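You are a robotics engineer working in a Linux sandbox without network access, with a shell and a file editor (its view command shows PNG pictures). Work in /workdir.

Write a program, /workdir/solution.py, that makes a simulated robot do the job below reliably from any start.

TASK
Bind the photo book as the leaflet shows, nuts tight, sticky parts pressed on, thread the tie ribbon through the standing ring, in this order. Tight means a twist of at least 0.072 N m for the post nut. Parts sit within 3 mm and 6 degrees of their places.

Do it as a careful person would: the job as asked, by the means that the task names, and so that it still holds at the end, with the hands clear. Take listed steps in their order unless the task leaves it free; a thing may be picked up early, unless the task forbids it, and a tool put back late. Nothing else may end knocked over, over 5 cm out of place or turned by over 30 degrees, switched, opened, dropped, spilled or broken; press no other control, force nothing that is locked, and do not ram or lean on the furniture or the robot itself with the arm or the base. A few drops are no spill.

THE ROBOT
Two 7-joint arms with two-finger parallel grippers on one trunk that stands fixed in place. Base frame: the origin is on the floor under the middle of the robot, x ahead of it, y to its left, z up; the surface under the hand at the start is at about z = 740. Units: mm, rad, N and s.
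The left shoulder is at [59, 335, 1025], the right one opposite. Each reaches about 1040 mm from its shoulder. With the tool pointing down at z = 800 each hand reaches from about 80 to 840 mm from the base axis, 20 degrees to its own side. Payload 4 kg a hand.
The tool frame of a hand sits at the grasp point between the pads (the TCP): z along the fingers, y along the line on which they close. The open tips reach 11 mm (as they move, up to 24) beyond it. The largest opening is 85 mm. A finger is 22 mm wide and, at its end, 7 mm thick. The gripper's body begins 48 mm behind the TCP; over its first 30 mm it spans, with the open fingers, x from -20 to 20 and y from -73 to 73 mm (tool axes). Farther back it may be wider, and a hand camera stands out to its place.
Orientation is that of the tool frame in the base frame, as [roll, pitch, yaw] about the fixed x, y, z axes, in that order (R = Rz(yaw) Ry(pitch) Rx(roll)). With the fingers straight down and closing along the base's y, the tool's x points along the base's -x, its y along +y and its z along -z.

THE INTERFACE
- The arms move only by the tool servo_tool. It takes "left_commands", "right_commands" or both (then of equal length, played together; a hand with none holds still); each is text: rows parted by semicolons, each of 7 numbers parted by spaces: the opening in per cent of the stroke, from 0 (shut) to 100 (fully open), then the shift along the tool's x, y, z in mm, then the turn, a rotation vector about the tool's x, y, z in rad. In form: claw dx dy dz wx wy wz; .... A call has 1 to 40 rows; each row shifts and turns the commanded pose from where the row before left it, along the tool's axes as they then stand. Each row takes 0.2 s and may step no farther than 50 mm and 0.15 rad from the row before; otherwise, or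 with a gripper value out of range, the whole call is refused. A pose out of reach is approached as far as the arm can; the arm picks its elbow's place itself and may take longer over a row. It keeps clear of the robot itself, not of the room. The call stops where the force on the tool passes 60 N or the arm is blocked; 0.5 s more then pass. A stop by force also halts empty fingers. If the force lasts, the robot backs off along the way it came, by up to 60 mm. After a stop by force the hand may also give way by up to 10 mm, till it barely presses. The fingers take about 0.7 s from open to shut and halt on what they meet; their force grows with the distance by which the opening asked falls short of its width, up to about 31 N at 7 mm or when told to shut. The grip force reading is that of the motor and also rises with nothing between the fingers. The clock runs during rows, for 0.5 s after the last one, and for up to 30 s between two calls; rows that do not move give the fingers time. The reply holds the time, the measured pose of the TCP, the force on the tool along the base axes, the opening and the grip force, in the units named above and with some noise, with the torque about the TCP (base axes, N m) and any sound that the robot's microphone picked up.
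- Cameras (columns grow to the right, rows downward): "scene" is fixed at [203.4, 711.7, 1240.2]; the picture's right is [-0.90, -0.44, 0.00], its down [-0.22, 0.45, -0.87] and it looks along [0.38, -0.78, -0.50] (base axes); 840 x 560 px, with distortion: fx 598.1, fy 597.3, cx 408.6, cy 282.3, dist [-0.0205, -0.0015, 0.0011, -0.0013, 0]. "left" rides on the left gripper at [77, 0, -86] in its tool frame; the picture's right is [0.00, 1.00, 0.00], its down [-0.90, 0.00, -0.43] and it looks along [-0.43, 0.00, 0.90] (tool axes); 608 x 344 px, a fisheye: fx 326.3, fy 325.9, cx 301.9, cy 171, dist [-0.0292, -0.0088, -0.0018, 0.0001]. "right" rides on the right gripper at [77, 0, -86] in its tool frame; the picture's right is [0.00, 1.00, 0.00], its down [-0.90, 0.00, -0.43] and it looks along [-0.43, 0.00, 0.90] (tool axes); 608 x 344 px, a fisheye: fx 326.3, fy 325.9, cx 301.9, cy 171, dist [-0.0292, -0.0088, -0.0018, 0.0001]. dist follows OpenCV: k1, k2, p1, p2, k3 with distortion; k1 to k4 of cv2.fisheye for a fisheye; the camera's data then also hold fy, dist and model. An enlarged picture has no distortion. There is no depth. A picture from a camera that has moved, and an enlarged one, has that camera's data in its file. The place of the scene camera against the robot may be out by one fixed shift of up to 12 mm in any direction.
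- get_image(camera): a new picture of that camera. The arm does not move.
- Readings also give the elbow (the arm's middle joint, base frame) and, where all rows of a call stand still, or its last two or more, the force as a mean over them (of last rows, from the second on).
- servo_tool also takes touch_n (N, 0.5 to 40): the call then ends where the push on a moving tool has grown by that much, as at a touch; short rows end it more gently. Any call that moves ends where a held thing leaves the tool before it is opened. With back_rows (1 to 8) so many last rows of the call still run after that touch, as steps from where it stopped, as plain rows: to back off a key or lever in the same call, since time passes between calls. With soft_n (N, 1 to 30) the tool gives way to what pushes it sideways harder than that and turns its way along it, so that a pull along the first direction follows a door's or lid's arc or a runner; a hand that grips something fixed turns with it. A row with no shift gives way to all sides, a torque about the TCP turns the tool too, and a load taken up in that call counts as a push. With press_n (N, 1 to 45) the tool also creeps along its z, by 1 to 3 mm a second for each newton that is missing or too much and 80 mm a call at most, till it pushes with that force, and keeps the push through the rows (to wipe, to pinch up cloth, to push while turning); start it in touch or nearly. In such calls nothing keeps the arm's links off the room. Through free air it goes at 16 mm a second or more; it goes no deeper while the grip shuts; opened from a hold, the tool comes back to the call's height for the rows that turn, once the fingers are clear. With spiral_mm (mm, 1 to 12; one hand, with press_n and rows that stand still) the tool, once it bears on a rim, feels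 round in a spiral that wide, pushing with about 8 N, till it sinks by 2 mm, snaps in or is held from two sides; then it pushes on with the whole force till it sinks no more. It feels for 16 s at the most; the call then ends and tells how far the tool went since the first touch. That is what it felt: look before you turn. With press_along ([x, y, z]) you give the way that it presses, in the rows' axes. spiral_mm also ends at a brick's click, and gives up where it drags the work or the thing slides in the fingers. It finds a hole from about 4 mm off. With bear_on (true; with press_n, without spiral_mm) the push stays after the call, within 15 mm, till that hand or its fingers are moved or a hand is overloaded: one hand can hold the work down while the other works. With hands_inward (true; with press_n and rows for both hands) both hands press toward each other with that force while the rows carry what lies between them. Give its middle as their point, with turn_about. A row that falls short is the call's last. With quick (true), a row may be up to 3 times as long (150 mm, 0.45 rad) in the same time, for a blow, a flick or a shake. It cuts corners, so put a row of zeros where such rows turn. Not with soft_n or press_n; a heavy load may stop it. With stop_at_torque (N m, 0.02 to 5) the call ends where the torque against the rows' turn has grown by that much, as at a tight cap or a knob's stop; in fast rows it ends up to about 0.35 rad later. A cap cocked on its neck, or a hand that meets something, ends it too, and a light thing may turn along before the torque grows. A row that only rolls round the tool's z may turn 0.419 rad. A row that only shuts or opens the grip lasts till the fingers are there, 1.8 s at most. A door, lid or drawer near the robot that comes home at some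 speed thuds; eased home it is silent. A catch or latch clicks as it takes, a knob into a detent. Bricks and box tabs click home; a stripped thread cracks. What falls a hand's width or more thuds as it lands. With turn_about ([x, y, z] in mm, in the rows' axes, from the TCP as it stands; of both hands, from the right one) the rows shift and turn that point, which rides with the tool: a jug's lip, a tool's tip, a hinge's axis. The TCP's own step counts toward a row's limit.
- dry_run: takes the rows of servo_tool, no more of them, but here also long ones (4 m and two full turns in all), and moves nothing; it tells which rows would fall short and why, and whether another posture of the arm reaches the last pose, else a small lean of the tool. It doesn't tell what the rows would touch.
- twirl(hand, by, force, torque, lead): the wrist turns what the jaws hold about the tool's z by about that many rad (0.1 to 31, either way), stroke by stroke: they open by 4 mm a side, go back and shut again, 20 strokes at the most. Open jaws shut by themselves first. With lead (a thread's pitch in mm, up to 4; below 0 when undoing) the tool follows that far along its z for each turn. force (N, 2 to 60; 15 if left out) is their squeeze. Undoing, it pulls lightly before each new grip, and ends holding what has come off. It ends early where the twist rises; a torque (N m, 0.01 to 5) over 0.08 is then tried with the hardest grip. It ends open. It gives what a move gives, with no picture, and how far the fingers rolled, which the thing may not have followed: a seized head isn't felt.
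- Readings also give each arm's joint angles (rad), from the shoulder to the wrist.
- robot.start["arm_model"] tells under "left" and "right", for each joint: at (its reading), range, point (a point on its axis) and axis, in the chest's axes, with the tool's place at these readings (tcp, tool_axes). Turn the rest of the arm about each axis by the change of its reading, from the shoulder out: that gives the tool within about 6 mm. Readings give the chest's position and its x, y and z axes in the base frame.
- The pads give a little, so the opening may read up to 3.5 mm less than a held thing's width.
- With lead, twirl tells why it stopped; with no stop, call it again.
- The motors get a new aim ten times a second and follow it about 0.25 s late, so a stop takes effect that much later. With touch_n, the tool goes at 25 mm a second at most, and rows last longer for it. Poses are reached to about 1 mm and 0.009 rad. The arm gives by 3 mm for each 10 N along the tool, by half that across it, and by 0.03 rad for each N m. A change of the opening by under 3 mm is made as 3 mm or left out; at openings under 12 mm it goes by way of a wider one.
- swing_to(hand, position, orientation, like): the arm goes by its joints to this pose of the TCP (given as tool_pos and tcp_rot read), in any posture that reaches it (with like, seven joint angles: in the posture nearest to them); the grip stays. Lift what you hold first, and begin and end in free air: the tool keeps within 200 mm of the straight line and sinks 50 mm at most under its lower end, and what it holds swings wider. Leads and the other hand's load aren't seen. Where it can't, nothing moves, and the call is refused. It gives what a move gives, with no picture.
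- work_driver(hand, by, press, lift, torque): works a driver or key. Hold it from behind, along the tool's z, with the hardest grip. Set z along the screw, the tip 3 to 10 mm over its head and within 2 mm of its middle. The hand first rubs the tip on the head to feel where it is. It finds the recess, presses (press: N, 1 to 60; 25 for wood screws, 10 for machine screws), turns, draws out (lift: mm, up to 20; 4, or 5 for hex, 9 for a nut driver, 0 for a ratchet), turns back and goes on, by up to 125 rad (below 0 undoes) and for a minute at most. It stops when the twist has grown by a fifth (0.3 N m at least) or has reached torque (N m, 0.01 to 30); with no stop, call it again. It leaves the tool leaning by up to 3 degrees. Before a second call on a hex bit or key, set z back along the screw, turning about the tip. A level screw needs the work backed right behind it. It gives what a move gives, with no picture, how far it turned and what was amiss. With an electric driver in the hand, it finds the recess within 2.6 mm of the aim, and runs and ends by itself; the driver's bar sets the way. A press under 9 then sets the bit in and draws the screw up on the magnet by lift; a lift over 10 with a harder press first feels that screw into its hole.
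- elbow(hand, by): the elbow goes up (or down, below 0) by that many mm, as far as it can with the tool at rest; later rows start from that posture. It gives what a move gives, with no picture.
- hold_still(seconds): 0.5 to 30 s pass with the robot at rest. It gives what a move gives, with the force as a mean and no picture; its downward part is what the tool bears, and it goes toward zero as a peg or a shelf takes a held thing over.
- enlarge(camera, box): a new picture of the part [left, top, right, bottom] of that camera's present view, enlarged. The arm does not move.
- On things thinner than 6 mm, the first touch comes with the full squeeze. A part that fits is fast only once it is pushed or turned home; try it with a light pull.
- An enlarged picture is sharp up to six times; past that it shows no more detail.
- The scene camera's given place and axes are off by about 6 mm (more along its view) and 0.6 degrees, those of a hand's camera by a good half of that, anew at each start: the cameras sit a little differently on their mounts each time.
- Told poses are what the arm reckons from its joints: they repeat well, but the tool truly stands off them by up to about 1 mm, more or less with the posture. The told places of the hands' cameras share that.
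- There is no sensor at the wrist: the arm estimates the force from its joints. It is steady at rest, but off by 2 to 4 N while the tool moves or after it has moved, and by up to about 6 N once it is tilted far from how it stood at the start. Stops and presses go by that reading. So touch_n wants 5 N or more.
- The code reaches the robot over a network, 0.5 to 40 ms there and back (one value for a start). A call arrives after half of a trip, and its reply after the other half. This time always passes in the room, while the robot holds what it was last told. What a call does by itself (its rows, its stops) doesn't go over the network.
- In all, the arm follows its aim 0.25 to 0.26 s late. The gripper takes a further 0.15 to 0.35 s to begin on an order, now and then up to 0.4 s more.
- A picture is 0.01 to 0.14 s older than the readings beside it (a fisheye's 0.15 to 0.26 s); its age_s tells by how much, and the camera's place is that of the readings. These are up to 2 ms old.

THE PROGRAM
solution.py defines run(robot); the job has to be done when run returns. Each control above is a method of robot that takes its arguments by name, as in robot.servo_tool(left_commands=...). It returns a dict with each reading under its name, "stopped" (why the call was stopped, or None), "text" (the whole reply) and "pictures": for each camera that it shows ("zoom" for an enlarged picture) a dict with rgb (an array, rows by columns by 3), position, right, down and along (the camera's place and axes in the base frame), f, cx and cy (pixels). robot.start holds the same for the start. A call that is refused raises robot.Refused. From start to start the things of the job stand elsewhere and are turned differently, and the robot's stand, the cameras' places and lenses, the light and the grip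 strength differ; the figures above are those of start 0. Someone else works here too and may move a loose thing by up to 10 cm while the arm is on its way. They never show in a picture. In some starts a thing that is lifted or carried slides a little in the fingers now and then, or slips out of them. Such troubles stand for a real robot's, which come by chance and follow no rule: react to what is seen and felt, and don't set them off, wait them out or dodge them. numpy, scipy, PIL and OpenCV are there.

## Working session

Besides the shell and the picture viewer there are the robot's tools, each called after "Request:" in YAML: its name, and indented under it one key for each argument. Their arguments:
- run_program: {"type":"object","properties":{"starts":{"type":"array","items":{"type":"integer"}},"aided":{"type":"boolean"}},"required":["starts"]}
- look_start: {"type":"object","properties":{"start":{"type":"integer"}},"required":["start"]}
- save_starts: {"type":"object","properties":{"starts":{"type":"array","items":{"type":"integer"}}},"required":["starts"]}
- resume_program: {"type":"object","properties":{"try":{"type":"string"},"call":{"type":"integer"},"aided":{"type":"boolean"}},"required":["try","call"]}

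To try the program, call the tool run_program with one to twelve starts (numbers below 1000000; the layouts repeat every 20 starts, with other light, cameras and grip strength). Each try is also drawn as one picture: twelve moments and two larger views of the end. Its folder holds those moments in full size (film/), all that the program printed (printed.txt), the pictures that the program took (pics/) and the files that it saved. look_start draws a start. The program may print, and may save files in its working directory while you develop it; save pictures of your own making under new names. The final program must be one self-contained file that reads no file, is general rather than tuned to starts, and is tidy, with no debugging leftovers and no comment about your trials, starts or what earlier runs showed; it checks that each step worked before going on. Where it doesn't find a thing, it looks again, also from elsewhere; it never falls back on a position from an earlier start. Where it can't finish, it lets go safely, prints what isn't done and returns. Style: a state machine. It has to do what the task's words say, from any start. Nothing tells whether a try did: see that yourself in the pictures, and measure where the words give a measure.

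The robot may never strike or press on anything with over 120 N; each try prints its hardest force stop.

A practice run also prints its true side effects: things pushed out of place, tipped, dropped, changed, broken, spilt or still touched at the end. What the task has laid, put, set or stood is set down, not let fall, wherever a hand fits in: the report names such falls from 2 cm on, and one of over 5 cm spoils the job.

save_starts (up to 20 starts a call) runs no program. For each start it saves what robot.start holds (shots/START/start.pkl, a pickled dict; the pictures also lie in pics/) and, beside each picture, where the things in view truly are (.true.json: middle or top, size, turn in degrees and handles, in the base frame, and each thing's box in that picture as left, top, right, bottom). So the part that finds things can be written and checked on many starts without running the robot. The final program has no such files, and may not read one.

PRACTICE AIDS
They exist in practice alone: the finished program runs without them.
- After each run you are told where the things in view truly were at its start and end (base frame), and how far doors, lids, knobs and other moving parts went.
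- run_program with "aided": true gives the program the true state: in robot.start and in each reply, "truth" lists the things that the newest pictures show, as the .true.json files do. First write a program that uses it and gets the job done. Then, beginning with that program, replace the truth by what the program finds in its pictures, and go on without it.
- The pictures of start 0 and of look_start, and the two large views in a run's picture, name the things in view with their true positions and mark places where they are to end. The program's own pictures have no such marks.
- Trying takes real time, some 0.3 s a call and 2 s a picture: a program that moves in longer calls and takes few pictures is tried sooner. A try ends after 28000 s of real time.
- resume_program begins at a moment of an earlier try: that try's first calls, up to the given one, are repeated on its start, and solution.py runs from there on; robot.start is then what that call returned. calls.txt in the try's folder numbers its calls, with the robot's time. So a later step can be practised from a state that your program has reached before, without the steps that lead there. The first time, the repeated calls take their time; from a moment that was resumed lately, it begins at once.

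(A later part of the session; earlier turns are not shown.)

```bash
cd /workdir; ls; wc -l src/*.py dev/*.py; cat mk.sh mr.sh
```

```text
dev
mk.sh
mr.sh
pics
runs
shots
solution.py
src
start0
tmp
  126 src/a_geometry.py
  293 src/b_robot.py
  274 src/c_measure.py
  146 src/d_parts.py
   66 dev/cal0.py
   20 dev/cam.py
    9 dev/data.py
   14 dev/e1.py
   41 dev/e2.py
   21 dev/e3.py
   23 dev/e4.py
   28 dev/e5.py
   41 dev/h.py
   34 dev/lib.py
   10 dev/mounts.py
   24 dev/view.py
    9 dev/vl.py
   20 dev/vm.py
   54 dev/x0.py
   47 dev/x1.py
   31 dev/x2.py
   40 dev/x3.py
   28 dev/x4.py
   71 dev/xlib.py
 1470 total
#!/bin/bash
cd /workdir; cat "$@" > solution.py
#!/bin/bash
cd /workdir; ./mk.sh src/*.py dev/h.py tmp/m.py <(sed '/^@dev/,$d' dev/x0.py) "$@"
```

```bash
cd /workdir; cat src/a_geometry.py src/b_robot.py
```

```text
"""Binds the photo book as its leaflet shows and threads the tie ribbon through the standing ring.

Lengths are in mm, angles in rad and forces in N. A pose is a 4 x 4 matrix in the base frame.
"""
import dataclasses
import enum
import functools
import itertools
import math
from typing import Callable, NamedTuple

import cv2
import numpy as np
from scipy import ndimage, optimize
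from scipy.spatial.transform import Rotation

TABLE = 740.0
UP = np.array([0.0, 0.0, 1.0])


# ---------------------------------------------------------------- poses

def unit(vector):
    return vector / np.linalg.norm(vector, axis=-1, keepdims=True)


def pose_of(axes, origin):
    pose = np.eye(4)
    pose[:3, :3], pose[:3, 3] = axes, origin
    return pose


def shift(x, y, z):
    return pose_of(np.eye(3), (x, y, z))


def turn(x, y, z):
    return pose_of(Rotation.from_rotvec((x, y, z)).as_matrix(), 0)


def nudge(six):
    """The pose for a shift and a rotation vector."""
    return pose_of(Rotation.from_rotvec(six[3:]).as_matrix(), six[:3])


def level(x, y, z, yaw=0.0):
    return shift(x, y, z) @ turn(0, 0, yaw)


def inverse(pose):
    return pose_of(pose[:3, :3].T, -pose[:3, :3].T @ pose[:3, 3])


def apply(pose, points):
    return np.asarray(points, float) @ pose[:3, :3].T + pose[:3, 3]


def place(pose):
    return pose[:3, 3].copy()


def heading(pose):
    return math.atan2(pose[1, 0], pose[0, 0])


def tilt(pose):
    return math.acos(np.clip(pose[2, 2], -1, 1))


def levelled(pose):
    return level(*place(pose), heading(pose))


def raised(pose, by):
    return shift(0, 0, by) @ pose


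def swung(pose, pivot, rotation):
    """A pose turned about a point by a rotation vector in the base axes."""
    return shift(*pivot) @ turn(*rotation) @ shift(*-np.asarray(pivot)) @ pose


def wrap(angle, period=2 * math.pi):
    return (angle + period / 2) % period - period / 2


def gap(a, b):
    """The level distance between two points."""
    return math.hypot(a[0] - b[0], a[1] - b[1])


def rotation_between(start, end):
    """The rotation vector, in the base axes, that turns one pose into another."""
    return Rotation.from_matrix(end[:3, :3] @ start[:3, :3].T).as_rotvec()


def variations(pose, **ranges):
    """All the poses that differ from one by the given shifts (x, y, z) and turns (roll, pitch, yaw)."""
    axes = [ranges.get(name, [0.0]) for name in ("x", "y", "z", "roll", "pitch", "yaw")]
    steps = np.stack(np.meshgrid(*axes, indexing="ij"), -1).reshape(-1, 6)
    poses = np.tile(np.eye(4), (len(steps), 1, 1))
    poses[:, :3, :3], poses[:, :3, 3] = Rotation.from_rotvec(steps[:, 3:]).as_matrix(), steps[:, :3]
    return pose @ poses


def span(half, step):
    return step * np.arange(-round(half / step), round(half / step) + 1)


def around(count):
    """Evenly spread level directions."""
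    angles = np.linspace(0, 2 * math.pi, count, endpoint=False)
    return np.stack([np.cos(angles), np.sin(angles), np.zeros(count)], 1)


def lattice(x=0.0, y=0.0, z=0.0):
    """The points with all combinations of the given coordinates."""
    return np.stack(np.meshgrid(x, y, z, indexing="ij"), -1).reshape(-1, 3).astype(float)


def grid_on(plane, half, step):
    """A square grid of points in the x-y plane of a pose."""
    ticks = span(half, step)
    return apply(plane, lattice(ticks, ticks)).reshape(len(ticks), len(ticks), 3)


# ---------------------------------------------------------------- arms and cameras

FINGERS_DOWN = turn(0, math.pi, 0)
CAMERA = shift(77, 0, -86) @ turn(0, -math.atan2(0.43, 0.90), 0) @ turn(0, 0, math.pi / 2)
FISHEYE_SIZE = np.array([608, 344])
FISHEYE_FOCUS = 326.0
FULL_OPENING = 85.0
UPPER_ARM, FOREARM, WRIST_BEHIND_TOOL = 420.8, 314.3, 310.0
EASY_REACH = 715.0
TRAVEL_HEIGHT = 920.0
WALL_CLEARANCE = 85.0


class Trouble(Exception):
    """A step has not worked."""


def tip_reach(width):
    """How far the finger tips reach beyond the tool's origin at an opening."""
    return math.sqrt(57.15 ** 2 - (width / 2 - 5.87) ** 2) - 32.84


def pinch(point, yaw, width, lean=0.0):
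    """The tool pose with the finger tips' lowest corner level with a point.

    At yaw 0 the jaws close along y and the camera is on the -x side. A lean turns the tool about
    the closing line, and a positive one lifts the camera.
    """
    corner = 11 * abs(math.sin(lean))
    return (level(*point, yaw) @ shift(-np.sign(lean) * min(corner, 3.0) * 2, 0, corner) @ FINGERS_DOWN
            @ turn(0, lean, 0) @ shift(0, 0, -tip_reach(width)))


def chroma(rgb):
    """The logarithms of red over green and of blue over green, which shade and exposure leave alone."""
    logs = np.log(rgb + 8)
    return logs[..., [0, 2]] - logs[..., [1]]


class Tint(NamedTuple):
    """A range of chroma, counted from that of the grey table, and the least share of the light."""

    red: tuple
    blue: tuple
    light: float = 0.0


class View:
    """An enlarged picture of a hand camera, with the means to relate it to the room."""

    def __init__(self, picture, arm, middle, radius):
        self.rgb = picture["rgb"].astype(np.float32)
        self.middle, self.radius = np.array(middle), radius
        self.centre = np.array([picture["cx"], picture["cy"]])
        self.told_focus = picture["f"]
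        left, _, right = np.linalg.svd(np.array([picture["right"], picture["down"], picture["along"]]).T)
        self.told = pose_of(left @ right, picture["position"])
        self.arm = arm
        self.tool = self.told @ inverse(CAMERA)

    @property
    def pose(self):
        return self.told @ self.arm.mount

    @property
    def focus(self):
        return self.told_focus * self.arm.zoom

    @property
    def eye(self):
        return place(self.pose)

    def tints(self):
        smooth = cv2.GaussianBlur(self.rgb, (0, 0), 1.0)
        return np.dstack([chroma(smooth), smooth[..., 1] / np.percentile(smooth[::8, ::8, 1], 90)])

    def mask(self, tint):
        low, high = np.array([tint.red, tint.blue]).T + self.arm.grey
        return cv2.inRange(self.tints, np.r_[low, tint.light], np.r_[high, np.inf]).astype(np.float32) / 255

    def share(self, tint, points):
        """How many of the points show in a tint."""
        return self.sample(points[None], self.mask(tint)).mean()

    def project(self, points):
        local = apply(inverse(self.pose), points)
        return local[..., :2] / np.maximum(local[..., 2:], 1.0) * self.focus + self.centre

    def shows(self, points):
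        pixels = self.project(points)
        return ((pixels > 1) & (pixels < np.array(self.rgb.shape[1::-1]) - 2)).all(-1)

    def sample(self, points, layer=None):
        """The picture's colours, or the values of a layer of its size, at a grid of points."""
        pixels = self.project(points).astype(np.float32)
        return cv2.remap(self.rgb if layer is None else layer, pixels[..., 0], pixels[..., 1], cv2.INTER_LINEAR)

    def rays(self, pixels):
        flat = (np.asarray(pixels, float) - self.centre) / self.focus
        return unit(np.concatenate([flat, np.ones_like(flat[..., :1])], -1)) @ self.pose[:3, :3].T

    def on_plane(self, pixels, z):
        rays = self.rays(pixels)
        return self.eye + rays * ((z - self.eye[2]) / rays[..., 2:])


class Chain:
    """The joints of an arm."""

    def __init__(self, model, chest):
        self.at, self.axes = np.array(model["at"]), np.array(model["axis"])
        self.points = np.array(model["point"]) + chest
        self.home = pose_of(np.array(model["tool_axes"]).T, np.array(model["tcp"]) + chest)
        self.limits = np.array(model["range"]).T + [[0.15], [-0.12]]
        self.shoulder = self.points[1]

    def forward(self, angles):
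        """The tool's pose and the places of the joints."""
        pose, joints = np.eye(4), []
        for point, axis, angle in zip(self.points, self.axes, angles - self.at):
            axes = cv2.Rodrigues(axis * angle)[0]
            pose = pose @ pose_of(axes, point - axes @ point)
            joints.append(apply(pose, point))
        return pose @ self.home, np.array(joints)

    def reach(self, pose):
        """How far the wrist is from the shoulder."""
        return np.linalg.norm(apply(pose, (0, 0, -WRIST_BEHIND_TOOL)) - self.shoulder)

    def solve(self, target):
        """Joint angles for a tool pose, with the elbow as high as it can be, or None."""
        def misses(angles):
            pose, excess = self.forward(angles)[0], angles - np.clip(angles, *self.limits)
            return np.r_[angles[2], place(pose) - place(target), 100 * (pose - target)[:3, :3].ravel(), 100 * excess]

        wrist = apply(target, (0, 0, -WRIST_BEHIND_TOOL)) - self.shoulder
        bearing = math.atan2(wrist[1], wrist[0]) * self.axes[0, 2]
        bend = math.acos(np.clip((wrist @ wrist - UPPER_ARM ** 2 - FOREARM ** 2) / (2 * UPPER_ARM * FOREARM), -1, 0.98))
        lift = math.acos(unit(wrist)[2]) - math.atan2(FOREARM * math.sin(bend), UPPER_ARM + FOREARM * math.cos(bend))
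        guesses = [np.array([bearing, lift, 0, bend, twist, 1.0, roll])
                   for twist in (-2.2, -1.1, 0, 1.1, 2.2) for roll in (-2.4, -0.8, 0.8, 2.4)]
        for guess in sorted(guesses, key=lambda angles: np.linalg.norm(misses(angles)))[:3]:
            found = optimize.least_squares(misses, guess, method="lm", max_nfev=200, ftol=1e-4, x_scale=1.0)
            if np.linalg.norm(found.fun[1:]) < 0.5 and abs(found.x[2]) < 0.9:
                return found.x
        return None


class Link:
    """The robot together with its latest readings."""

    def __init__(self, robot):
        self.robot, self.readings = robot, robot.start

    def call(self, control, **arguments):
        try:
            reply = getattr(self.robot, control)(**arguments)
        except self.robot.Refused as refusal:
            raise Trouble(f"{control} was refused: {refusal}") from refusal
        if "left_tool_pos" in reply:
            self.readings = reply
        return reply


class Arm:
    """One arm with its gripper and its camera."""

    def __init__(self, link, side):
        self.link, self.side = link, side
        self.sign = 1 if side == "left" else -1
        self.opening = FULL_OPENING
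        self.mount, self.zoom, self.grey = np.eye(4), 1.0, np.zeros(2)
        self.aim, self.averaged = None, 0
        self.chain = Chain(link.readings["arm_model"][side], link.readings["chest position"])
        self.wall = -math.inf

    def reading(self, name):
        return self.link.readings[f"{self.side}_{name}"]

    @property
    def pose(self):
        return pose_of(Rotation.from_euler("xyz", self.reading("tcp_rot")).as_matrix(), self.reading("tool_pos"))

    @property
    def width(self):
        return self.reading("gripper_width")

    def posture(self, pose):
        """Joint angles for a tool pose that keep the arm off the wall on the right, or None."""
        angles = self.chain.solve(pose) if self.chain.reach(pose) < UPPER_ARM + FOREARM else None
        if angles is None or self.chain.forward(angles)[1][:, 1].min() < self.wall + WALL_CLEARANCE:
            return None
        return angles

    def overhead(self, pose, height=TRAVEL_HEIGHT):
        """A pose raised to a height, and drawn toward the shoulder if it is hard to reach there."""
        pose = raised(pose, max(0, height - pose[2, 3]))
        inward = unit((self.chain.shoulder - place(pose)) * (1, 1, 0))
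        while self.chain.reach(pose) > EASY_REACH:
            pose = shift(*(3 * inward)) @ pose
        return pose

    def can_work(self, *poses):
        """Whether the arm can come down to the first of the poses and take up all of them."""
        return all(self.posture(pose) is not None for pose in (*poses, self.overhead(poses[0])))

    def rows(self, targets, pace, swivel=0.14):
        """Rows that lead from the pose now aimed at straight through the targets."""
        rows, start = [], self.pose if self.aim is None else self.aim
        for target in targets:
            step, rotation = place(target) - place(start), start[:3, :3].T @ rotation_between(start, target)
            count = max(1, math.ceil(max(np.linalg.norm(step) / pace, np.linalg.norm(rotation) / swivel)))
            for done in range(count):
                axes = start[:3, :3] @ Rotation.from_rotvec(rotation * done / count).as_matrix()
                rows.append([*(axes.T @ step / count), *(rotation / count)])
            start = target
        return rows

    def commands(self, rows):
        claw = 100 * self.opening / FULL_OPENING
        return {f"{self.side}_commands": ";".join(" ".join(f"{v:.4f}" for v in (claw, *row)) for row in rows)}

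    def play(self, rows, **options):
        for first in range(0, len(rows), 40):
            reply = self.link.call("servo_tool", **self.commands(rows[first:first + 40]), **options)
            if reply["stopped"]:
                break
        return reply

    def go(self, *targets, pace=40.0, **options):
        """Moves through the targets and tells whether it got to the last one without a stop.

        Rows count from the pose that the arm aims at, which it misses by a little each time. So
        that aim is kept track of, and averaged with the readings.
        """
        stopped = self.play(self.rows(targets, pace) + [[0] * 6], **options)["stopped"]
        miss = np.r_[place(self.pose) - place(targets[-1]), rotation_between(targets[-1], self.pose)]
        if stopped or np.linalg.norm(miss[:3]) > 1.5:
            self.forget_aim()
        else:
            self.averaged = min(self.averaged + 1, 10)
            self.aim = shift(*place(targets[-1])) @ nudge(miss / self.averaged) @ pose_of(targets[-1][:3, :3], 0)
        return not stopped

    def forget_aim(self):
        self.aim, self.averaged = None, 0

    def wait(self, rows=2, **options):
        return self.play([[0] * 6] * rows, **options)

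    def move(self, *targets, pace=40.0):
        """Moves through free air."""
        if not self.go(*targets, pace=pace):
            raise Trouble(f"the {self.side} arm was stopped on its way")
        if np.linalg.norm(place(targets[-1]) - place(self.pose)) > 5:
            raise Trouble(f"the {self.side} arm does not reach its goal")

    def travel(self, target):
        """Goes up, swings over to above a pose, and comes down to it."""
        above = self.overhead(target)
        angles = self.posture(above)
        if angles is None:
            raise Trouble(f"the {self.side} arm cannot take up a pose")
        if self.pose[2, 3] < TRAVEL_HEIGHT - 5:
            self.move(self.overhead(self.pose))
        if abs(angles - self.reading("joint angles")).max() > 0.3:
            self.forget_aim()
            self.link.call("swing_to", hand=self.side, position=list(place(above)), like=list(angles),
                           orientation=list(Rotation.from_matrix(above[:3, :3]).as_euler("xyz")))
        self.move(above, target)

    def jaws(self, opening):
        self.opening = float(np.clip(opening, 0, FULL_OPENING))
        self.wait(1)
        self.wait(2)

    def viewpoint(self, point, distance, yaw, slope=math.pi / 2):
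        """The tool pose from which the camera looks at a point, down the given slope."""
        return (level(*point, yaw) @ turn(0, slope + math.pi / 2, 0) @ turn(0, 0, math.pi / 2)
                @ shift(0, 0, -distance) @ inverse(CAMERA))

    def look(self, point, radius):
        """An enlarged picture of what lies within a radius of a point."""
        local = apply(inverse(self.pose @ CAMERA @ self.mount), point)
        aside = np.linalg.norm(local[:2]) + 1e-9
        middle = FISHEYE_SIZE / 2 + FISHEYE_FOCUS * math.atan2(aside, local[2]) * local[:2] / aside
        half = np.clip(FISHEYE_FOCUS * math.atan2(radius, np.linalg.norm(local)), 45, FISHEYE_SIZE[1] / 2)
        middle = np.clip(middle, half, FISHEYE_SIZE - half)
        box = [int(v) for v in (*(middle - half), *(middle + half))]
        return View(self.link.call("enlarge", camera=self.side, box=box)["pictures"]["zoom"], self, point, radius)
```

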